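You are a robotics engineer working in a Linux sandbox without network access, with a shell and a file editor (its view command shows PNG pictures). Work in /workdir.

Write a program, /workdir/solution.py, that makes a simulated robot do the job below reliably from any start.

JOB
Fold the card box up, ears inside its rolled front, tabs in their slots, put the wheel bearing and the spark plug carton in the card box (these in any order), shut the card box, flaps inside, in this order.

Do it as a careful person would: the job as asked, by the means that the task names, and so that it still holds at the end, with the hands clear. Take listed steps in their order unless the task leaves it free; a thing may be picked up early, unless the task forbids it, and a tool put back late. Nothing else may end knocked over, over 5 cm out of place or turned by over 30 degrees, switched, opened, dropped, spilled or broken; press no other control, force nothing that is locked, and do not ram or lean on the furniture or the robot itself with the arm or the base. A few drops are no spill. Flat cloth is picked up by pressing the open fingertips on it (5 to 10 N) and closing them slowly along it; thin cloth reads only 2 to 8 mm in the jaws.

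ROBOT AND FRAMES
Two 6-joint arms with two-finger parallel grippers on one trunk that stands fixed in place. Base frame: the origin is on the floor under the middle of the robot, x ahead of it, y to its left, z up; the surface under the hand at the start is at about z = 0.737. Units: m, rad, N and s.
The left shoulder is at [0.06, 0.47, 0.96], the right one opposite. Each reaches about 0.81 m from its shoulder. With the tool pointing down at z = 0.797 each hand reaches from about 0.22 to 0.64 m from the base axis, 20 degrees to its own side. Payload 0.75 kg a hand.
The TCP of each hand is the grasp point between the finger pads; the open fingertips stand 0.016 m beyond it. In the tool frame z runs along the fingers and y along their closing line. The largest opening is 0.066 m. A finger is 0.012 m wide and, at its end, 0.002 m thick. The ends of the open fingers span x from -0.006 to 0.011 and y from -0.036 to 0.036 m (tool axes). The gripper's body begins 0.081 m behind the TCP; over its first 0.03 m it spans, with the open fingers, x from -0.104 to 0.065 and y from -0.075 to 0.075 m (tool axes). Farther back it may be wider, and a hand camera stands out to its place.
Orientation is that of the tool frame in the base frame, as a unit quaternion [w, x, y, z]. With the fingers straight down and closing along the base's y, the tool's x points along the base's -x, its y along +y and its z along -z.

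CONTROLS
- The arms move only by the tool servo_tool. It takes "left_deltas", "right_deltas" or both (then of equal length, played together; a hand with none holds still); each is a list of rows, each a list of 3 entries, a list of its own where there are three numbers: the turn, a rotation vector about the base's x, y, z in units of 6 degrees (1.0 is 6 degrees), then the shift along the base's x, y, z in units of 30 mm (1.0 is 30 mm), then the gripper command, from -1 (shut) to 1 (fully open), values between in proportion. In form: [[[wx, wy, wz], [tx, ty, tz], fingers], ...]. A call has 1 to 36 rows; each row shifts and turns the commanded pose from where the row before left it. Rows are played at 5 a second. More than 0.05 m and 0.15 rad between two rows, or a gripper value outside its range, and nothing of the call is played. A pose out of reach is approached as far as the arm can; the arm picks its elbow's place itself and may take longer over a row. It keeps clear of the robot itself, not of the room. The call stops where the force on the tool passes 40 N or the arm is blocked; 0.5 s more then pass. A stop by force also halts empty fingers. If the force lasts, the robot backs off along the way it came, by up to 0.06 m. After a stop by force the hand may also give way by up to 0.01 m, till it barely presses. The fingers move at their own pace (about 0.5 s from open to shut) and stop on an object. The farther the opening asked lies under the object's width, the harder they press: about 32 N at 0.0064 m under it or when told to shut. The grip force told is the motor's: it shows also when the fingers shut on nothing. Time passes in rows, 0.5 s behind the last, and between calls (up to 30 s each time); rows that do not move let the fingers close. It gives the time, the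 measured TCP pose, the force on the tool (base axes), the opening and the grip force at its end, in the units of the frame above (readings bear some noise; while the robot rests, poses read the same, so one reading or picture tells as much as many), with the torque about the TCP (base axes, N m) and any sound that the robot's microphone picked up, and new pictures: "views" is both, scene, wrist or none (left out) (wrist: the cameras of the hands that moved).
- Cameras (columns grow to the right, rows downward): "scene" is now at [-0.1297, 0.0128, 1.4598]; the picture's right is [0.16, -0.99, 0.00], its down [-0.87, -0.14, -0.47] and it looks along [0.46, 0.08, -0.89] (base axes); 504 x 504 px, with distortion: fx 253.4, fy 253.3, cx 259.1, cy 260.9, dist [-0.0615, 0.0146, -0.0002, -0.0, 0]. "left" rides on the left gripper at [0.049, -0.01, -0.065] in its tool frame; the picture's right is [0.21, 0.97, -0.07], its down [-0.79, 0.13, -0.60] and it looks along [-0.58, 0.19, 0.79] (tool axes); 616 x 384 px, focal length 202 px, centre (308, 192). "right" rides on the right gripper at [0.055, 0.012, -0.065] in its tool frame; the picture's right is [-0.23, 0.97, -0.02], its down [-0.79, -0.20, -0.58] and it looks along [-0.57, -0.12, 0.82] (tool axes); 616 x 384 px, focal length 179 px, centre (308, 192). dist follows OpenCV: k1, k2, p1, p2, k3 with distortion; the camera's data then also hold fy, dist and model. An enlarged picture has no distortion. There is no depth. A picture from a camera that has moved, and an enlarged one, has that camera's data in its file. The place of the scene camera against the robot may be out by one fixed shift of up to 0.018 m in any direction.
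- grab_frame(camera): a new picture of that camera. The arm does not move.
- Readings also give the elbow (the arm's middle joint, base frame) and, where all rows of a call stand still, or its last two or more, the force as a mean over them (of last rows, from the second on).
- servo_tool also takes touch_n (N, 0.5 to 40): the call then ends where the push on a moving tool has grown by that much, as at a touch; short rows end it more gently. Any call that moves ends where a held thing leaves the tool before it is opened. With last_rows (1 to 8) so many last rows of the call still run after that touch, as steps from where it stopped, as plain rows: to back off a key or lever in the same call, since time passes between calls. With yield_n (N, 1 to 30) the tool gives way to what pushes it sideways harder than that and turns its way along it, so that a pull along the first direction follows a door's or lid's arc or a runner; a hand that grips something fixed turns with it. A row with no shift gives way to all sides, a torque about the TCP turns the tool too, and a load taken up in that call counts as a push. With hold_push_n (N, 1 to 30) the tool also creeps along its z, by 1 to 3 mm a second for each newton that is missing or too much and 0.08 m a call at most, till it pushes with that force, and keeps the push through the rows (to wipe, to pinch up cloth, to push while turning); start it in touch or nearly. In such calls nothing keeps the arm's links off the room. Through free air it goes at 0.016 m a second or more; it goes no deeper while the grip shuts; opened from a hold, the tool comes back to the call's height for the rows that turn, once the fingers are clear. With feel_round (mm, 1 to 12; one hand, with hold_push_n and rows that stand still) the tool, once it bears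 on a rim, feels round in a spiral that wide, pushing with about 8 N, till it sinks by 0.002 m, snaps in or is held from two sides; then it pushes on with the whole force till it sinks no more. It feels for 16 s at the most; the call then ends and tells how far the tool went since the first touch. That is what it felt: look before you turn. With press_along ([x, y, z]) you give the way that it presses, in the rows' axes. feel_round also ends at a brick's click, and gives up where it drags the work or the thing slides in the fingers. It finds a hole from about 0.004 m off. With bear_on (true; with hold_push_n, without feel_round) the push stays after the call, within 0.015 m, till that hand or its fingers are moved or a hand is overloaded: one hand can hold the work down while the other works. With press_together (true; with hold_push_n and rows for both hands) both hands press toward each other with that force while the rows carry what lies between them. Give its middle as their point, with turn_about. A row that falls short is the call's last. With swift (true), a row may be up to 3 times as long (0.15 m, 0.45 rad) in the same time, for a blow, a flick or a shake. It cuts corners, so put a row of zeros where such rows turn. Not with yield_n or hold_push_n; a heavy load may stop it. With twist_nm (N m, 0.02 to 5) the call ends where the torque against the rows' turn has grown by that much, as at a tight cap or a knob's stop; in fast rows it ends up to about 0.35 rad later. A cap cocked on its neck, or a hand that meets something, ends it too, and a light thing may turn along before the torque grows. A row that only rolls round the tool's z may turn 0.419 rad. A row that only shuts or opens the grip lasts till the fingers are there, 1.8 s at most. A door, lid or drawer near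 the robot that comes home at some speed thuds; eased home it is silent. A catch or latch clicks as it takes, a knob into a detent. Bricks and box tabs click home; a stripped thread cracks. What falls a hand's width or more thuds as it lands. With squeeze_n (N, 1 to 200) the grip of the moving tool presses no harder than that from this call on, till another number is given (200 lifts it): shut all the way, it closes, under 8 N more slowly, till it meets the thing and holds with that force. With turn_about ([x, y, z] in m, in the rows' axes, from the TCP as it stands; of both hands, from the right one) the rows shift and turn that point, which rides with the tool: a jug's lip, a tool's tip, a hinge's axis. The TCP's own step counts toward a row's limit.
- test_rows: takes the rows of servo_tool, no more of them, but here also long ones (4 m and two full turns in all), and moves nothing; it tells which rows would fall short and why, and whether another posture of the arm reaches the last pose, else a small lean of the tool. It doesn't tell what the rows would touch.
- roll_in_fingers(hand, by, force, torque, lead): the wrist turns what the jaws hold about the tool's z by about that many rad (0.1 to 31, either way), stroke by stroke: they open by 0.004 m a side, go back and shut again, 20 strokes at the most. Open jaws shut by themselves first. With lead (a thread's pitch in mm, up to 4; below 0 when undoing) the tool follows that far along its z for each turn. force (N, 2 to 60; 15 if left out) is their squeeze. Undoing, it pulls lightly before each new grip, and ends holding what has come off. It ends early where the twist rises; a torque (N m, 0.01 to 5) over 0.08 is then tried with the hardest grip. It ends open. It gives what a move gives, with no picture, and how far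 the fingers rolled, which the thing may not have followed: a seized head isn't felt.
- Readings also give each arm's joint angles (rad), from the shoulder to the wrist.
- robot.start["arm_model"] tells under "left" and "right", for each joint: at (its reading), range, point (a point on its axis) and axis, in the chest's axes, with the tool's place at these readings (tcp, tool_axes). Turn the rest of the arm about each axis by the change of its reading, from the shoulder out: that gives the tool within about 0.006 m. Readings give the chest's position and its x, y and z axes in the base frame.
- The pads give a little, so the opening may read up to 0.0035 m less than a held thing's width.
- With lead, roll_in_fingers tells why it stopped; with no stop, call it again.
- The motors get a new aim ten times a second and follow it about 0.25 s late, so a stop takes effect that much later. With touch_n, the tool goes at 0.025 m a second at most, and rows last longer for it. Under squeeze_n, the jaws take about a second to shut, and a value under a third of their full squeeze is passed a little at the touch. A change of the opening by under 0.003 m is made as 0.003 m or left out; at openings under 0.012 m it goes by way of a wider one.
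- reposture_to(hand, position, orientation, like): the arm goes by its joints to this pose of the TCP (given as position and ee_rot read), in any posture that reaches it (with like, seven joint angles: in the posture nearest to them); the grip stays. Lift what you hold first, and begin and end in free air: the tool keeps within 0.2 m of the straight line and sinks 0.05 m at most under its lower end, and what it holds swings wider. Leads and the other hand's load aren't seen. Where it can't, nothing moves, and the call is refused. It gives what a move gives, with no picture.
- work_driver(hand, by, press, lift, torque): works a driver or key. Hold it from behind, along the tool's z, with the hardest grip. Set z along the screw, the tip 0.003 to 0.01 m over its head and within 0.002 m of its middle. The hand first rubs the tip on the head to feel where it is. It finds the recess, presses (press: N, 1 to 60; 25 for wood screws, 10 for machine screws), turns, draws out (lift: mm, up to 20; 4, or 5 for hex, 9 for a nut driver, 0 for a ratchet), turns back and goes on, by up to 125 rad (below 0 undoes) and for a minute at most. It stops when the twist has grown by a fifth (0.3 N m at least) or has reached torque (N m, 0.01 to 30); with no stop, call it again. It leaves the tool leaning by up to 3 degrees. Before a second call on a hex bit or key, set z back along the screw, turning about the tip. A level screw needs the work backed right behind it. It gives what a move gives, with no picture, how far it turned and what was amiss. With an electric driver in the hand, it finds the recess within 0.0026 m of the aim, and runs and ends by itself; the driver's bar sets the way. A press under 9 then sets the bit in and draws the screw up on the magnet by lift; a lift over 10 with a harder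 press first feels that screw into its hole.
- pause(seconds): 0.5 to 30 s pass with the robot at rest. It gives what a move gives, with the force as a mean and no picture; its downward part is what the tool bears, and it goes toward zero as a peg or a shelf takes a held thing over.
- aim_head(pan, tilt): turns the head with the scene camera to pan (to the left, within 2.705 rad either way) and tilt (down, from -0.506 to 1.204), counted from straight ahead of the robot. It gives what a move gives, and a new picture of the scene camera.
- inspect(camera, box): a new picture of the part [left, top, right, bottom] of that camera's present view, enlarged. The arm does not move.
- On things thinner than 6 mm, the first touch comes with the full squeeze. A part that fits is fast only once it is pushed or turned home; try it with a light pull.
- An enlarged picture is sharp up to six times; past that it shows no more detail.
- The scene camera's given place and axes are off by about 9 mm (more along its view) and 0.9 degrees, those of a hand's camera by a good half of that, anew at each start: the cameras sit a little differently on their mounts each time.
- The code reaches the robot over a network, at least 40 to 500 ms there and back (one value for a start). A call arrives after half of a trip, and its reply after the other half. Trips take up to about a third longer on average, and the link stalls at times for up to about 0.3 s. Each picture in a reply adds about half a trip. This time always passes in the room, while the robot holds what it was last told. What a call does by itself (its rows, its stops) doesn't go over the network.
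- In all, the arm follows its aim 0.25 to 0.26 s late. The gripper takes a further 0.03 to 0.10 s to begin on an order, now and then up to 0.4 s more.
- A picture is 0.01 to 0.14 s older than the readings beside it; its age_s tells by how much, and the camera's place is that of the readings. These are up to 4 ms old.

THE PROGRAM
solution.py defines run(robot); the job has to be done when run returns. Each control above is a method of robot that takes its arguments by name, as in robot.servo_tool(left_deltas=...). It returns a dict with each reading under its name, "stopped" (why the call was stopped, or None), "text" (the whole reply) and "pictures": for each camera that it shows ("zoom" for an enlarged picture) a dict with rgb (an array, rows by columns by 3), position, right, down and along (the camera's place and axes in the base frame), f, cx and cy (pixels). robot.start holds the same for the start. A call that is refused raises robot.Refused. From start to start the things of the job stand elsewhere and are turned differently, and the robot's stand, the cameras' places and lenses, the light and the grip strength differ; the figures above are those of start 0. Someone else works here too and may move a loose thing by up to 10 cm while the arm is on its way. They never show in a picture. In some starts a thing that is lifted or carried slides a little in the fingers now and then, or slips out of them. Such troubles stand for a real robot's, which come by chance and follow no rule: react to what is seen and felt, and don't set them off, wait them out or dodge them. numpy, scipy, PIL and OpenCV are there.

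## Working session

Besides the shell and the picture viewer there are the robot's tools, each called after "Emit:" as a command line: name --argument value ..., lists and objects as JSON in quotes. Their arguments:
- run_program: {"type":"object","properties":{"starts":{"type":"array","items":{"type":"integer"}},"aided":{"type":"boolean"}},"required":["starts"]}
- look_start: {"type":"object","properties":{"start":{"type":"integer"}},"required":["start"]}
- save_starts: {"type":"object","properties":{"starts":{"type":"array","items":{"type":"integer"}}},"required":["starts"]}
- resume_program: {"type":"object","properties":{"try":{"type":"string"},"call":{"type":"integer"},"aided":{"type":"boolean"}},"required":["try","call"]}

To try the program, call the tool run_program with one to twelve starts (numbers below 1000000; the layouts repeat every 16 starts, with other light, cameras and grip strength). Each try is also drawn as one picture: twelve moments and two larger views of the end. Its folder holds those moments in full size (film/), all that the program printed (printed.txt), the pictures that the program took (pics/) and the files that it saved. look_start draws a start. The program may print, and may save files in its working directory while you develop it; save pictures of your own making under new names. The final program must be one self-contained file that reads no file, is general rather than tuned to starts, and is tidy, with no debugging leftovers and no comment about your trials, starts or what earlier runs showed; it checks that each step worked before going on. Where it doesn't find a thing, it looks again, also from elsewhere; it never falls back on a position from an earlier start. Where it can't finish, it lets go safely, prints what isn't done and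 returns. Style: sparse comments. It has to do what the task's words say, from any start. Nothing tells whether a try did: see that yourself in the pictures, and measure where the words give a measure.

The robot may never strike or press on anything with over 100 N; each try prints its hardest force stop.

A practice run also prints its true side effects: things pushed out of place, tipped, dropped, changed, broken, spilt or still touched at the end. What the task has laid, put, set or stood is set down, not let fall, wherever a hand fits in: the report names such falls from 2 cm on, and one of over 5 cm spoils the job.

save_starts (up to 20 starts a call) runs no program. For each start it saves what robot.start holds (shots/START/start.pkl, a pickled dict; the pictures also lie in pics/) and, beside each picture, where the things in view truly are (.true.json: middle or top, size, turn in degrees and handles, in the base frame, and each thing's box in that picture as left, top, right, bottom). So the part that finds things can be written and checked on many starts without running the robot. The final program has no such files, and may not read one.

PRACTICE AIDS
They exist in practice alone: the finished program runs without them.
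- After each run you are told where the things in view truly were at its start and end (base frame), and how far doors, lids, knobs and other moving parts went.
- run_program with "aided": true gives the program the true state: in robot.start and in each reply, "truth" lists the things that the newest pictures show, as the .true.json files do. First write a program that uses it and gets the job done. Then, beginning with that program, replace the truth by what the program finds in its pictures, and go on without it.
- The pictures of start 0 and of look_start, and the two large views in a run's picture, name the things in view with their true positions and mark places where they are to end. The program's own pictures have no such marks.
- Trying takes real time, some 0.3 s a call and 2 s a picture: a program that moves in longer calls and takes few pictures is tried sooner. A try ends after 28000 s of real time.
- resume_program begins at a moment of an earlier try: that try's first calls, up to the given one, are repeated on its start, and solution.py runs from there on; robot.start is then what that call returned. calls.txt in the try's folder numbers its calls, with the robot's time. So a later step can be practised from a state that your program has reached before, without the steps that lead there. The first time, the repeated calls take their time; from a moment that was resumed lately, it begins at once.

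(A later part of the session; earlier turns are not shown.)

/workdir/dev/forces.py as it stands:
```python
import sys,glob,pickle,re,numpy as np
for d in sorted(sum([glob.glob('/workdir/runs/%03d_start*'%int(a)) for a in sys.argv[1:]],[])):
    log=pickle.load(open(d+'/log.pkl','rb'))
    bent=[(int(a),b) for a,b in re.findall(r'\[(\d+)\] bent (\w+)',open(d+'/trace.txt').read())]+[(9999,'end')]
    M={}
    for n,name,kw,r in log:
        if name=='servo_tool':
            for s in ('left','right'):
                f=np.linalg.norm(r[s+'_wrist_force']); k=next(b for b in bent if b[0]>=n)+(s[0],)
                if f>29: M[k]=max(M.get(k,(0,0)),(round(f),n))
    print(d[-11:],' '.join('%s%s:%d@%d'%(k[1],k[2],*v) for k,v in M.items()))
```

```bash
cd /workdir && ./s; python3 dev/forces.py 55
```

```text
== 055_start10 04_18:44 grip[27] grip[41] fS=9 fS=86 nS=13 nS=85 fFE=92 nFE=87 [263]SEEN 0.79 0.3 -0.6 0.3 WT+6; WT=12 FW=38 [291]TEXT 'heard: click click'; [292]note clicks 2 0 8; [299]SEEN 0.77 1.2 0.9 0.4 WT-7 IW-11; [327]SEEN 0.74 1.8 -0.7 0.6 nBE+20; nBE=113 [339]SEEN 0.74 1.5 -0.2 0.4 nBE+21; fBE=95 [342]SEEN 0.66 1.6 0.2 0.8 nBE+21; [346]SEEN 0.67 1.5 0.1 0.5 nBE+21; [358]SEEN 0.68 1.7 -0.2 0.8 nBE+20; nW=15 [363]SEEN 0.72 1.6 0.2 0.7 nBE+21; [367]SEEN 0.66 1.5 0.2 0.4 nBE+21; [379]SEEN 0.70 1.7 -0.5 0.4 nBE+20; fW=15 [381]SEEN 0.67 2. -0.1 0.6 nBE+20; [385]SEEN 0.66 1.4 0.3 0.7 nBE+21; FL=14 [405]SEEN 0.70 1.2 0.3 0.4 nBE+21; [409]SEEN 0.73 1.3 0.6 0.5 nBE+19; [421]SEEN 0.78 1.3 0.2 0.2 nBE+19; nW=93 [432]SEEN 0.73 1.8 0.3 0.4 nBE+15 fW+6; fW=104 [444]SEEN 0.69 1.6 0.2 0.4 nBE+13; FL=51 [453]SEEN 0.65 1.5 -0. 0.4 nBE+13; [461]SEEN 0.68 1.7 0.1 0.5 nBE+14; BW=11 [477]SEEN 0.63 1.9 -1.3 0.4 nBE+14; BW=42 [479]SEEN 0.63 1.6 0.2 0.6 nBE+14; [484]trouble Moving the bearing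 again: the bearing has moved.; [488]SEEN 0.60 1.7 0.5 0.7 nBE+14; grip[494] [500]SEEN 0.62 1.7 0.2 0.6 nBE+14; grip[508] [514]SEEN 0.62 2. 0.2 0.7 nBE+14; [518]EXC 'main' 1844 'stages' 1812 'pack' 1653 'bring' 1362 'find' 1278 Failed'the carton is not in sight';
== 055_start12 04_18:44 grip[27] fS=10 fS=88 nS=13 nS=85 fFE=92 nFE=90 [251]SEEN 0.81 0.9 -0.1 0.1 WT+8; WT=12 [253]SEEN 0.84 1.5 -0.1 0.2 WT+9; [257]SEEN 0.81 1.6 -0.3 0.3 WT+9; [268]SEEN 0.78 1.1 0.1 -0.2 WT+10; FW=38 [275]TEXT 'heard: click click'; [276]note clicks 2 0 4; nBE=94 fBE=96 nW=14 fW=14 FL=14 nW=92 fW=95 FL=54 BW=13 BW=42 grip[468] grip[482] [503]note lag 2.12 -1.33; [509]SEEN 0.63 1.3 0.2 -0.1 LID+6; [509]note tucked 105 98 87; LID=97
== 055_start13 04_18:44 grip[27] fS=9 fS=87 nS=13 nS=85 fFE=87 nFE=86 WT=11 [282]SEEN 0.71 2.3 -0.3 0.8 FW-6; FW=33 [289]TEXT 'heard: click click'; [290]note clicks 2 0 4; [297]SEEN 0.57 2.8 0.5 1. WT-10 IW-10; [308]SEEN 0.68 3.1 -0.1 0.8; [313]SEEN 0.60 3.4 -0.4 1.1; nBE=93 [337]SEEN 0.59 3.6 -0.6 1. ; fBE=96 [340]SEEN 0.57 3.5 0.4 1.2; [344]SEEN 0.54 3.5 0.1 1.3; [356]SEEN 0.56 3. -0.4 1.4; nW=13 [361]SEEN 0.56 3.4 -0.6 1.1; [365]SEEN 0.57 3.6 -0.1 1.2; fW=15 [379]SEEN 0.63 3.1 -0.1 1.1; [383]SEEN 0.59 3.4 -0.1 1. ; FL=16 [403]SEEN 0.62 3. -0.3 1. ; [407]SEEN 0.66 3.1 0.4 0.9; [411]TEXT 'stopped in row 13 left hand: the force on the tool passed its limit at 45 N the readings are from after the stop'; [411]trouble Bending a crease again: stopped in row 13 left hand: the force on the tool passed its limit at 45 N the readings are from after the stop.; nW=12 [424]SEEN 0.62 3.1 0.1 0.8; [428]SEEN 0.66 3.2 0. 0.7; [439]SEEN 0.68 3.7 0.3 0.5 nW-6; nW=89 [449]SEEN 0.65 3.5 0.3 0.7; fW=99 [461]SEEN 0.58 3.2 0.1 0.6; FL=54 [465]SEEN 0.55 3.9 0.2 0.9; [470]SEEN 0.53 3.6 -0.5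 0.7; [478]SEEN 0.57 3.5 0.1 0.6 BW-5; BW=8 [493]SEEN 0.57 3.5 -0.8 0.9 BW-5; BW=39 [495]SEEN 0.55 3.5 0. 0.7; grip[503] [509]SEEN 0.57 3.4 -0.2 0.6; grip[517] [523]SEEN 0.57 3.6 -0.4 0.8; [539]SEEN 0.58 3.5 -0.1 1. ; [543]SEEN 0.56 3.4 -0.1 0.9; [546]SEEN 0.66 4.1 0.1 0.5; [549]note lag -1.41 -1.90; [555]SEEN 0.59 3.7 0.1 0.2 LID+11; [555]note tucked 105 104 87; [562]SEEN 0.57 4. 0.3 0.3 LID+10; LID=103
== 055_start14 04_18:44 grip[27] grip[41] fS=10 fS=88 nS=14 nS=85 fFE=92 nFE=86 [279]SEEN 0.81 0.8 -0.8 0.2 WT+5; WT=13 FW=38 [303]TEXT 'heard: click click'; [304]note clicks 2 0 4; [311]SEEN 0.77 1.7 0.5 0.5 WT-9 IW-10; nBE=92 fBE=96 nW=13 fW=16 FL=15 nW=93 fW=97 FL=54 BW=10 BW=43 grip[498] grip[512] [529]SEEN 0.64 2.6 0.2 0.4; [532]note lag 0.07 -3.03; [538]SEEN 0.64 2.6 -0.1 0.2 LID+5; [538]note tucked 105 99 87; [545]SEEN 0.54 2.5 0. 0.2 LID+6; LID=100
== 055_start2 04_18:44 grip[27] fS=9 fS=87 nS=14 nS=85 fFE=86 nFE=90 WT=14 FW=35 [275]TEXT 'heard: click click'; [276]note clicks 2 0 4; [283]SEEN 0.79 1.2 0.3 0.3 WT-8 IW-10; nBE=94 fBE=96 nW=12 fW=13 FL=15 nW=93 fW=95 FL=52 BW=12 BW=44 grip[469] grip[483] [503]note lag 0.18 -1.70; [509]note tucked 105 91 87; LID=92
== 055_start6 04_18:44 grip[27] grip[41] fS=10 fS=88 nS=13 nS=86 fFE=88 nFE=87 WT=12 FW=39 [289]TEXT 'heard: click click'; [290]note clicks 2 0 4; [297]SEEN 0.68 2. 0.7 -0.3 WT-9 IW-10; [325]SEEN 0.82 0.7 -0.3 -0.3 nBE+16; nBE=109 [337]SEEN 0.77 0.6 -0.4 -0.3 nBE+17; fBE=95 [340]SEEN 0.76 0.6 0.2 -0.3 nBE+17; [344]SEEN 0.72 0.9 0.6 -0.3 nBE+17; [356]SEEN 0.74 0.5 -0.1 -0.2 nBE+17; nW=15 [361]SEEN 0.77 0.5 -0.1 -0.2 nBE+17; [377]SEEN 0.69 1.1 -0.3 -0.2 nBE+19; fW=17 [379]SEEN 0.79 0.7 0.2 0. nBE+19; [383]SEEN 0.77 0.6 0.3 -0.2 nBE+19; FL=15 [403]SEEN 0.70 1.1 0.3 -0. nBE+17; [407]SEEN 0.66 0.8 0.6 -0.3 nBE+16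; [418]SEEN 0.72 1.5 0.6 -0.4 nBE+16; nW=92 [428]SEEN 0.68 1.1 0.6 -0.3 nBE+16 fW+5; fW=102 [439]SEEN 0.69 1.1 0.5 -0.3 nBE+16; FL=52 [448]SEEN 0.64 0.5 -0.5 -0.4 nBE+17; [456]SEEN 0.64 1. -0.2 -0.6 nBE+19; BW=10 BW=45 [473]SEEN 0.58 -0.2 0.3 -0.3 nBE+18; grip[481] [487]SEEN 0.55 1.1 0.5 -0.4 nBE+19; grip[495] [501]SEEN 0.61 1.1 0.3 -0.4 nBE+19; [512]SEEN 0.66 1.4 0.4 -0.1 nBE+17; [515]note lag -0.31 0.88; [521]SEEN 0.62 1.5 0.4 -0.7 nBE+21; [521]note tucked 105 91 87; LID=91
055_start10 fSr:32@105 fSl:33@131 nFEl:30@227 FWl:30@278 nBEl:31@289 nWl:34@347
055_start12 fSr:34@92 nSr:30@176 fFEl:30@193 nFEl:30@218 FWl:29@263 nBEl:30@278
055_start13 fSr:30@142 nSr:32@180 fFEl:30@212 nFEl:33@235 FWl:32@280 nBEl:32@293 nWl:39@345 fWl:30@366 FLl:31@388
055_start14 fSr:33@120 FLl:31@401 nWr:30@422
/055_start2 nFEl:33@219 FWl:29@265 nBEl:30@273 FLl:31@373 nWr:32@392
/055_start6 fSr:29@106 nSr:29@153 nSr:29@190 fFEl:31@202 nWl:32@345 nWr:32@410
```

```bash
cd /workdir && wc -l src/*.py && cat src/10_arm.py src/20_see.py
```

```text
  308 src/10_arm.py
  189 src/20_see.py
  247 src/24_model.py
  122 src/30_base.py
  383 src/40_fold.py
  124 src/50_items.py
  297 src/60_job.py
 1670 total
"""Folds a card mailer box, packs it and shuts it. Lengths are in mm, angles in degrees unless named q."""
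import re

import cv2
import numpy as np
from scipy.ndimage import map_coordinates
from scipy.optimize import least_squares
from scipy.spatial import cKDTree
from scipy.spatial.transform import Rotation


class Failed(Exception):
    """A step could not be done."""


# ---------------------------------------------------------------- geometry

UP = np.array([0.0, 0.0, 1.0])
DOWN = np.diag([-1.0, 1.0, -1.0])


def vec(*values):
    return np.array(values, float)


def unit(v):
    return v / np.linalg.norm(v)


def cos(degrees):
    return np.cos(np.radians(degrees))


def sin(degrees):
    return np.sin(np.radians(degrees))


def about_x(degrees):
    c, s = cos(degrees), sin(degrees)
    return np.array([[1, 0, 0], [0, c, -s], [0, s, c]])


def about_y(degrees):
    c, s = cos(degrees), sin(degrees)
    return np.array([[c, 0, s], [0, 1, 0], [-s, 0, c]])


def about_z(degrees):
    c, s = cos(degrees), sin(degrees)
    return np.array([[c, -s, 0], [s, c, 0], [0, 0, 1]])


def turn_of(matrix):
    return Rotation.from_matrix(matrix).as_rotvec(degrees=True)


def turned(vector):
    return Rotation.from_rotvec(vector, degrees=True).as_matrix()


def tool(heading, lean=0.0, roll=0.0):
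    """Fingers down, their tips swung by lean toward heading, then rolled about their own axis."""
    return about_z(heading) @ about_y(-lean) @ about_z(roll) @ DOWN


def blend(a, b, share):
    return a[0] + (b[0] - a[0]) * share, turned(turn_of(b[1] @ a[1].T) * share) @ a[1]


# ---------------------------------------------------------------- arms

UPPER_ARM, FOREARM, HAND, CRANK = 305.85, 300.0, 199.7, 11.227
TIP = vec(3.0, 0.0, 16.0)
FULL_OPENING = 66.0
FINGER_BALLS = np.array([(3, 1, 11, 4), (2, 3, 0, 6), (1, 6, -15, 9), (0, 10, -32, 12), (0, 14, -52, 16)], float)
HAND_BALLS = np.array([(0, y, -94, 23) for y in (-58, -30, 0, 30, 58)] + [
    (-10, 0, -130, 30), (-45, 0, -112, 24), (-82, 0, -105, 27), (52, 0, -68, 20), (0, 0, -165, 30), (0, 0, -200, 32)], float)
JOINT_LOW = vec(-170, -100, 12, -172, 6, -173)
JOINT_HIGH = vec(170, 69.5, 175, 172, 124, 173)
# A joint rests SAG * load off its aim, and friction holds it back by DRAG + LOAD_DRAG * load.
SAG = vec(0, 0.138, 0.106, 0.42, 0.1, 0)
DRAG = vec(0.03, 0.50, 0.45, 0.1, 0.3, 0.1)
LOAD_DRAG = vec(0, 0.066, 0, 0, 0, 0)
STIFFNESS = np.radians(vec(160, 250, 240, 80, 95, 14))


class Arm:
    """Kinematics of one arm. Poses are (position, axes) of the point between the fingertips."""

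    # Spread of the errors: joint zeros, base shift, base tilt, link lengths, camera shift, camera turn, focal length.
    SPREAD = np.repeat([1.5, 3.0, 0.2, 1.5, 8.0, 0.8, 0.004], [6, 3, 2, 2, 3, 3, 1])

    def __init__(self, side):
        self.side = side
        self.sign = 1 if side == "right" else -1
        self.shoulder = vec(60, -470 * self.sign, 960)
        self.error = np.zeros(len(self.SPREAD))
        self.way = np.ones(6)
        self.push = np.zeros(3)
        self.opening = FULL_OPENING
        self.q = self.turning_q = self.command = self.measured_q = None
        self.adrift, self.carrying = True, False

    def links(self, q, longer=(0.0, 0.0)):
        """Joint axes, elbow, wrist, TCP and tool axes."""
        s = self.sign
        waist = about_z(s * q[0])
        elbow = self.shoulder + waist @ about_y(q[1] + CRANK)[:, 2] * (UPPER_ARM + longer[0])
        fore = waist @ about_y(q[1] + q[2] - 90)
        wrist = elbow + fore[:, 0] * (FOREARM + longer[1])
        rolled = fore @ about_x(s * q[3])
        axes = rolled @ about_y(q[4]) @ about_x(s * q[5]) @ about_y(90)
        joints = np.array([s * UP, waist[:, 1], waist[:, 1], s * fore[:, 0], rolled[:, 1], s * axes[:, 2]])
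        return joints, elbow, wrist, wrist + axes[:, 2] * HAND, axes

    def tcp(self, q):
        return self.links(q)[3:]

    def angles(self, tcp, axes):
        s = self.sign
        reach = tcp - axes[:, 2] * HAND - self.shoulder
        far = min(np.linalg.norm(reach), UPPER_ARM + FOREARM - 0.01)
        heading = np.degrees(np.arctan2(reach[1], reach[0]))
        rise = np.degrees(np.arctan2(reach[2], np.hypot(reach[0], reach[1])))
        upper = rise + np.degrees(np.arccos((UPPER_ARM ** 2 + far ** 2 - FOREARM ** 2) / (2 * UPPER_ARM * far)))
        fore = rise - np.degrees(np.arccos((FOREARM ** 2 + far ** 2 - UPPER_ARM ** 2) / (2 * FOREARM * far)))
        w = (about_z(heading) @ about_y(-fore)).T @ axes @ about_y(-90)
        wrist = np.degrees([s * np.arctan2(w[1, 0], -w[2, 0]), np.arccos(np.clip(w[0, 0], -1, 1)),
                            s * np.arctan2(w[0, 1], w[0, 2])])
        return vec(s * heading, 90 - upper - CRANK, upper + CRANK - fore, *wrist)

    def load(self, q):
        """Torque of the arm's weight on each joint, N m."""
        joints, elbow, wrist, tcp, axes = self.links(q)
        origins = np.array([self.shoulder, self.shoulder, elbow, wrist, wrist, wrist])
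        masses = [(0.8, self.shoulder + 0.7 * (elbow - self.shoulder)), (0.8, elbow + 0.35 * (wrist - elbow)),
                  (0.32, elbow + 0.83 * (wrist - elbow)), (0.41, wrist + 47 * axes[:, 2]),
                  (0.7, tcp + axes @ vec(-20, 0, -100))]
        torque = np.zeros(6)
        for link, (mass, centre) in enumerate(masses, 2):
            lever = centre - origins[:link]
            torque[:link] += 0.00981 * mass * (joints[:link, 1] * lever[:, 0] - joints[:link, 0] * lever[:, 1])
        return torque

    def torque(self, q, force):
        joints, elbow, wrist, tcp, axes = self.links(q)
        levers = tcp + axes @ TIP - np.array([self.shoulder, self.shoulder, elbow, wrist, wrist, wrist])
        return np.sum(joints * np.cross(levers / 1000, force), 1)

    def lag(self, q, way):
        load = self.load(q)
        return SAG * load - way * (DRAG + LOAD_DRAG * np.abs(load))

    def true_tcp(self, q, error):
        tcp, axes = self.links(q + error[:6], error[11:13])[3:]
        tilt = about_x(error[9]) @ about_y(error[10])
        return self.shoulder + error[6:9] + tilt @ (tcp - self.shoulder), tilt @ axes

    def pose_at(self, q):
        tcp, axes = self.true_tcp(q, self.error)
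        return tcp + axes @ TIP, axes

    def balls(self, q, opening):
        """Balls that cover the fingers, the hand and the forearm: rows of x, y, z and radius."""
        _, elbow, wrist, tcp, axes = self.links(q + self.error[:6])
        hand = np.vstack([(FINGER_BALLS + (0, opening / 2, 0, 0)) * (1, s, 1, 1) for s in (1, -1)] + [HAND_BALLS])
        hand[:, :3] = hand[:, :3] @ axes.T + tcp
        return np.vstack([hand] + [(*(wrist + (elbow - wrist) * s), 28) for s in np.linspace(0.12, 1, 8)])

    def solve(self, pose):
        tcp, axes = pose[0] - pose[1] @ TIP, pose[1]
        tilt = about_x(self.error[9]) @ about_y(self.error[10])
        for _ in range(3):
            q = self.angles(tcp, tilt.T @ axes) - self.error[:6]
            tcp = tcp + pose[0] - self.pose_at(q)[0]
        return q

    @property
    def goal(self):
        return self.pose_at(self.q)

    @property
    def pose(self):
        return self.pose_at(self.measured_q)

    def line(self, poses, speed):
        """Joint angles, one set a row, along straight lines through the poses; speed is in mm a row."""
        last, path = self.goal, []
        for pose in poses:
            size = max(np.linalg.norm(pose[0] - last[0]) / speed,
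                       np.linalg.norm(turn_of(pose[1] @ last[1].T)) / min(6.5, 1.5 + speed / 3))
            count = max(1, int(np.ceil(size - 0.05)))
            path += [self.solve(blend(last, pose, (i + 1) / count)) for i in range(count)]
            last = pose
        return path

    def swing(self, pose, speed):
        """Joint angles, one set a row, straight in joint space to a pose."""
        first, last = np.clip(self.q, JOINT_LOW, JOINT_HIGH), self.solve(pose)
        poses = [self.tcp(q) for q in np.linspace(first, last, 9)]
        size = max(max(np.linalg.norm(b[0] - a[0]) / speed, np.linalg.norm(turn_of(b[1] @ a[1].T)) / 7.0)
                   for a, b in zip(poses, poses[1:]))
        count = int(max(8 * size, np.abs(last - first).max() / 10)) + 1
        return list(np.linspace(first, last, count + 1)[1:])

    def row(self, q, opening, push=None):
        """The servo row that brings the joints to q in spite of sag and friction, and pushes with a force in N."""
        if push is not None:
            self.push = vec(*push)
        q = np.clip(q, JOINT_LOW, JOINT_HIGH)
        reverse = (q - self.turning_q) * self.way < -0.08
        self.way = np.where(reverse, -self.way, self.way)
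        self.turning_q = np.where((q - self.turning_q) * self.way > 0, q, self.turning_q)
        torque = self.torque(q, self.push)
        if np.allclose(q, self.q):
            self.way = np.where(np.abs(torque) > 0.3, np.sign(torque), self.way)
        tcp, axes = self.tcp(q - self.lag(q, self.way) + torque / STIFFNESS)
        turn, shift = turn_of(axes @ self.command[1].T), tcp - self.command[0]
        turn *= min(1.0, 8.4 / (np.linalg.norm(turn) + 1e-9))
        shift *= min(1.0, 49.0 / (np.linalg.norm(shift) + 1e-9))
        self.command = self.command[0] + shift, turned(turn) @ self.command[1]
        self.q, self.opening = q, opening
        return [(turn / 6).tolist(), (shift / 30).tolist(), float(np.clip(2 * opening / FULL_OPENING - 1, -1, 1))]

    def read(self, reply):
        w, x, y, z = reply[self.side + "_ee_rot"]
        tcp = 1000 * np.array(reply[self.side + "_position"])
        self.measured_q = self.angles(tcp, Rotation.from_quat([x, y, z, w]).as_matrix())
        self.width = 1000 * reply[self.side + "_gripper_width"]


class Rig:
    """Both arms and the cameras."""

    def __init__(self, robot):
        self.robot = robot
        self.left, self.right = self.arms = Arm("left"), Arm("right")
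        self.clicks = 0
        self.note(robot.start)

    def note(self, reply):
        self.reply = reply
        for arm in self.arms:
            arm.read(reply)
        self.clicks += reply["text"].count("click")
        return reply

    def reposture(self, arm, pose):
        """A move to an absolute pose, which also tells where the robot's own command stands."""
        q = arm.solve(pose)
        arm.way = np.where(q >= arm.measured_q, 1.0, -1.0)
        arm.q = arm.turning_q = q
        arm.command, arm.adrift = arm.tcp(q - arm.lag(q, arm.way)), False
        x, y, z, w = Rotation.from_matrix(arm.command[1]).as_quat()
        self.note(self.robot.reposture_to(hand=arm.side, position=(arm.command[0] / 1000).tolist(),
                                          orientation=[w, x, y, z]))

    def play(self, paths, rest=0, views=None, exact=True, **options):
        """Runs paths, {arm: [(q, opening) or (q, opening, push), ...]}, side by side."""
        for arm, path in paths.items():
            if exact and any(np.any(q < JOINT_LOW) or np.any(q > JOINT_HIGH) for q, *_ in path):
                raise Failed(f"the {arm.side} hand cannot reach its work")
        count, first = max(len(path) for path in paths.values()) + rest, 0
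        while first < count:
            steps = range(first, min(first + 36, count))
            rows = {arm.side + "_deltas": [arm.row(*path[min(i, len(path) - 1)]) for i in steps]
                    for arm, path in paths.items()}
            if views and steps[-1] == count - 1:
                options["views"] = views
            reply = self.note(self.robot.servo_tool(**rows, **options))
            first += len(steps)
            # A hand that is overloaded between two calls goes slack without a word.
            slack = any(arm not in paths and arm.push[2] < -15 and np.linalg.norm(reply[arm.side + "_wrist_force"]) < 6
                        for arm in self.arms)
            if reply["stopped"] or slack or "out of reach" in reply["text"]:
                # Empty jaws that close on a yielding panel are also reported as having lost it.
                lost = re.search(r"row (\d+) \((left|right) hand.*left the tool", reply["stopped"] or "")
                yielded = lost and not getattr(self, lost[2]).carrying
                for arm in self.arms:
                    arm.carrying &= not lost or lost[2] != arm.side
                    arm.command, arm.adrift = arm.tcp(arm.measured_q), True
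                    paths.setdefault(arm, [(arm.q, arm.opening)])
                    if not yielded:
                        arm.q, arm.turning_q, arm.push = arm.measured_q, arm.measured_q, np.zeros(3)
                if not yielded:
                    raise Failed(reply["stopped"] or ("a hand has lost its hold" if slack else "a move fell short"))
                first = steps[0] + max(int(lost[1]), 1)
        return reply

    def move(self, arm, *poses, speed=25.0, opening=None, **options):
        opening = arm.opening if opening is None else opening
        return self.play({arm: [(q, opening) for q in arm.line(poses, speed)]}, **options)

    def swing(self, arm, pose, speed=30.0, opening=None):
        """A move through free air."""
        opening = arm.opening if opening is None else opening
        self.play({arm: [(q, opening) for q in arm.swing(pose, speed)]})
        trace("landed", np.linalg.norm(arm.pose[0] - pose[0]))
        if arm.adrift or np.linalg.norm(arm.pose[0] - pose[0]) > 10:
            self.reposture(arm, pose)

    def grip(self, arm, opening, **options):
        return self.play({arm: [(arm.q, opening)]}, rest=2, **options)

    def press(self, arm, force, **options):
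        """Pushes on what the hand touches with a force in N, which stays until it is changed."""
        ramp = np.linspace(arm.push, vec(*force), 6)[1:]
        return self.play({arm: [(arm.q, arm.opening, push) for push in ramp]}, **options)


# ---------------------------------------------------------------- cameras

class View:
    """A picture without distortion, with its camera's place."""

    def __init__(self, picture):
        self.rgb = np.asarray(picture["rgb"])
        self.f = float(picture["f"])
        self.centre = vec(picture["cx"], picture["cy"]) - 0.5
        self.position = 1000 * np.array(picture["position"], float)
        axes = np.column_stack([picture["right"], picture["down"], picture["along"]])
        self.axes = Rotation.from_matrix(axes).as_matrix()
        self.covers = np.zeros((0, 4))

    def project(self, points):
        local = (points - self.position) @ self.axes
        return local[..., :2] / np.maximum(local[..., 2:], 1e-3) * self.f + self.centre

    def on_level(self, pixels, z):
        flat = (np.asarray(pixels, float) - self.centre) / self.f
        rays = np.concatenate([flat, np.ones(flat.shape[:-1] + (1,))], -1) @ self.axes.T
        return self.position + rays * (z - self.position[2]) / rays[..., 2:]

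    def holds(self, pixels, margin=4):
        size = vec(self.rgb.shape[1], self.rgb.shape[0])
        return np.all((pixels > margin) & (pixels < size - 1 - margin), -1)

    def hides(self, points):
        """Which points lie behind any of the balls that cover the arms."""
        rays = points - self.position
        far = np.linalg.norm(rays, axis=1)[:, None]
        centres, radii = self.covers[:, :3] - self.position, self.covers[:, 3] + 5
        along = rays / far @ centres.T
        return np.any((np.sum(centres ** 2, 1) - along ** 2 < radii ** 2) & (along < far + 5) & (along > radii), 1)

    def from_above(self, xs, ys, z):
        """The picture laid on a level grid: rows go with xs, columns with ys."""
        x, y = np.meshgrid(xs, ys, indexing="ij")
        pixels = self.project(np.stack([x, y, np.full(x.shape, z)], -1)).astype(np.float32)
        return cv2.remap(self.rgb, pixels[..., 0], pixels[..., 1], cv2.INTER_LINEAR, borderMode=cv2.BORDER_REPLICATE)


class Place:
    """Where the box stands: the middle of its bottom on the bench, and its turn."""

    def __init__(self, origin, yaw):
        self.origin, self.yaw = np.array(origin, float), float(yaw)
        self.axes = about_z(yaw)

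    def world(self, points):
        return np.asarray(points, float) @ self.axes.T + self.origin

    def local(self, points):
        return (np.asarray(points, float) - self.origin) @ self.axes

    def pose(self, point, axes):
        return self.world(point), self.axes @ axes

    def toward(self, other, count):
        return [Place(*step) for step in zip(np.linspace(self.origin, other.origin, count), np.linspace(self.yaw, other.yaw, count))]

    def off(self, other):
        return np.hypot(np.linalg.norm(self.origin - other.origin), 2.5 * (self.yaw - other.yaw))


# ---------------------------------------------------------------- the flat blank
# Box axes: x along the front wall, y from the front to the lid, z up from the bench.

CARD = 3.0
HALF_OUTLINE = np.array([
    (0, 292.7), (60.9, 292.7), (72.1, 253.4), (77.9, 253.4), (77.9, 246), (117.3, 230.6), (117.3, 170), (109.4, 154.2),
    (101.4, 141.9), (92.8, 132.6), (85.1, 127.5), (78, 126.3), (78, 120.3), (81.5, 120.3), (85, 123.6),
    (118.1, 123.6), (128, 103.5), (128, 68), (129.7, 68), (129.7, -68), (128, -68), (128, -109),
    (117.6, -128.6), (85.1, -128.6), (83.1, -120.8), (79.2, -120.8), (76.2, -172.9), (62.4, -172.9), (61, -175.8),
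    (29.5, -175.8), (27.8, -172.9), (0, -172.9)])
OUTLINE = np.vstack([HALF_OUTLINE[:-1], (HALF_OUTLINE * (-1, 1))[:0:-1]])


def edge_points(corners, step=4.0, skip=()):
    """Points along the sides of a polygon, with their outward normals."""
    points, normals = [], []
    x, y = corners.T
    sense = np.sign(np.sum(x * np.roll(y, -1) - y * np.roll(x, -1)))
    for side, (a, b) in enumerate(zip(corners, np.roll(corners, -1, 0))):
        length = np.linalg.norm(b - a)
        if length < 8.5 or side in skip:
            continue
        along, count = (b - a) / length, int((length - 3) / step) + 1
        points += [a + along * (2 + (length - 4) * (i + 0.5) / count) for i in range(count)]
        normals += [sense * vec(along[1], -along[0])] * count
    return np.pad(points, ((0, 0), (0, 1))), np.pad(normals, ((0, 0), (0, 1)))


RIM, RIM_NORMALS = edge_points(OUTLINE)
RIM[:, 2] = CARD


def warmth(rgb, blue=1.6):
    """High on card, and low on the bench even where that shines."""
    return np.sqrt(np.maximum(rgb @ np.float32([1, 1, -blue]), 0) + 20)


def spot_blank(view, bench):
    """Rough place of the blank, from the contrast along its outline."""
    step, half = 4.0, 70
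    xs, ys = np.arange(0, 860, step), np.arange(-400, 700, step)
    top = warmth(view.from_above(xs, ys, bench), 1.9)
    middle, best = vec(0, 58, 0), (-np.inf, None)
    for yaw in range(-180, 180, 3):
        corners = (np.pad(OUTLINE, ((0, 0), (0, 1))) - middle) @ about_z(yaw).T / step + half
        shape = np.zeros((2 * half + 1,) * 2, np.float32)
        cv2.fillPoly(shape, [np.round(corners[:, 1::-1] * 16).astype(np.int32)], 1.0, shift=4)
        shape -= cv2.GaussianBlur(shape, (0, 0), 2.5)
        score = cv2.filter2D(top, -1, shape / shape[shape > 0].sum())
        i, j = np.unravel_index(score.argmax(), score.shape)
        if score[i, j] > best[0]:
            best = score[i, j], Place(vec(xs[i], ys[j], bench) - about_z(yaw) @ middle, yaw)
    return best[1] if best[0] > 1.3 else None


def find_rim(view, place, reach):
    """The light-to-dark steps near the blank's outline: model points, their pixels and the edge normals."""
    light = cv2.GaussianBlur(view.rgb[..., :2].mean(-1).astype(np.float32), (0, 0), 0.7)
    pixels = view.project(place.world(RIM))
    along = view.project(place.world(RIM + np.cross(RIM_NORMALS, UP))) - pixels
    normals = np.column_stack([along[:, 1], -along[:, 0]]) / (np.linalg.norm(along, axis=1)[:, None] + 1e-9)
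    offsets = np.arange(-reach - 3, reach + 3.01, 0.5)
    lines = pixels[:, None] + normals[:, None] * offsets[:, None]
    profile = map_coordinates(light, [lines[..., 1], lines[..., 0]], order=1, mode="nearest")
    fall = profile[:, :-2] - profile[:, 2:]
    k, rows = fall[:, 5:-5].argmax(1) + 5, np.arange(len(pixels))
    a, b, c = fall[rows, k - 1], fall[rows, k], fall[rows, k + 1]
    offset = offsets[k + 1] + 0.25 * (a - c) / np.minimum(a - 2 * b + c, -1e-6)
    inner, outer = profile[rows, k - 4], profile[rows, k + 6]
    good = view.holds(pixels) & (np.abs(offset) < reach) & (inner > 1.25 * outer) & (inner > 60)
    return RIM[good], (pixels + normals * offset[:, None])[good], normals[good]


def align_view(view, place, reaches):
    """Corrects the camera's place until the blank's outline fits; returns the edge points that agree."""
    for reach in reaches:
        points, pixels, normals = find_rim(view, place, reach)
        if len(points) < 30:
            return points[:0], pixels[:0], normals[:0]
        position, axes = view.position, view.axes

        def misfit(x):
            view.position, view.axes = position + 5 * x[:3], turned(x[3:]) @ axes
            return np.append(np.sum((view.project(place.world(points)) - pixels) * normals, 1), 0.03 * reach * x)

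        found = least_squares(misfit, np.zeros(6), loss="cauchy", f_scale=max(reach / 8, 0.3))
        good = np.abs(misfit(found.x)[:-6]) < 0.8
    return points[good], pixels[good], normals[good]


def place_hand_view(view, arm, q, error):
    tcp, axes = arm.true_tcp(q, error)
    view.position = tcp + axes @ (arm.mount[0] + error[13:16])
    view.axes = axes @ turned(error[16:19]) @ arm.mount[1]
    view.f = arm.focal * (1 + error[19])


def calibrate(arms, shots, places):
    """Fits the errors of the arms and the blank's places to the shots: (place index, arm, q, view, edge points)."""
    count = len(arms) * len(Arm.SPREAD)

    def unpack(x):
        errors = dict(zip(arms, x[:count].reshape(len(arms), -1) * Arm.SPREAD))
        level = places[0].origin[2] + 5 * x[count]
        moves = x[count + 1:].reshape(-1, 3)
        return [Place((*(p.origin[:2] + 5 * m[:2]), level), p.yaw + m[2]) for p, m in zip(places, moves)], errors

    def misfit(x):
        there, errors = unpack(x)
        parts = []
        for index, arm, q, view, (points, pixels, normals) in shots:
            place_hand_view(view, arm, q, errors[arm])
            parts.append(np.sum((view.project(there[index].world(points)) - pixels) * normals, 1))
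        return np.concatenate(parts + [2.0 * x[:count]])

    first = np.concatenate([arm.error / Arm.SPREAD for arm in arms] + [np.zeros(1 + 3 * len(places))])
    found = least_squares(misfit, first, xtol=1e-5, loss="soft_l1", f_scale=1.5)
    there, errors = unpack(found.x)
    for arm in arms:
        arm.error = errors[arm]
    parts = np.split(misfit(found.x), np.cumsum([len(shot[4][0]) for shot in shots]))[:-1]
    return there, np.array([np.sqrt(np.mean(part ** 2)) for part in parts])
```

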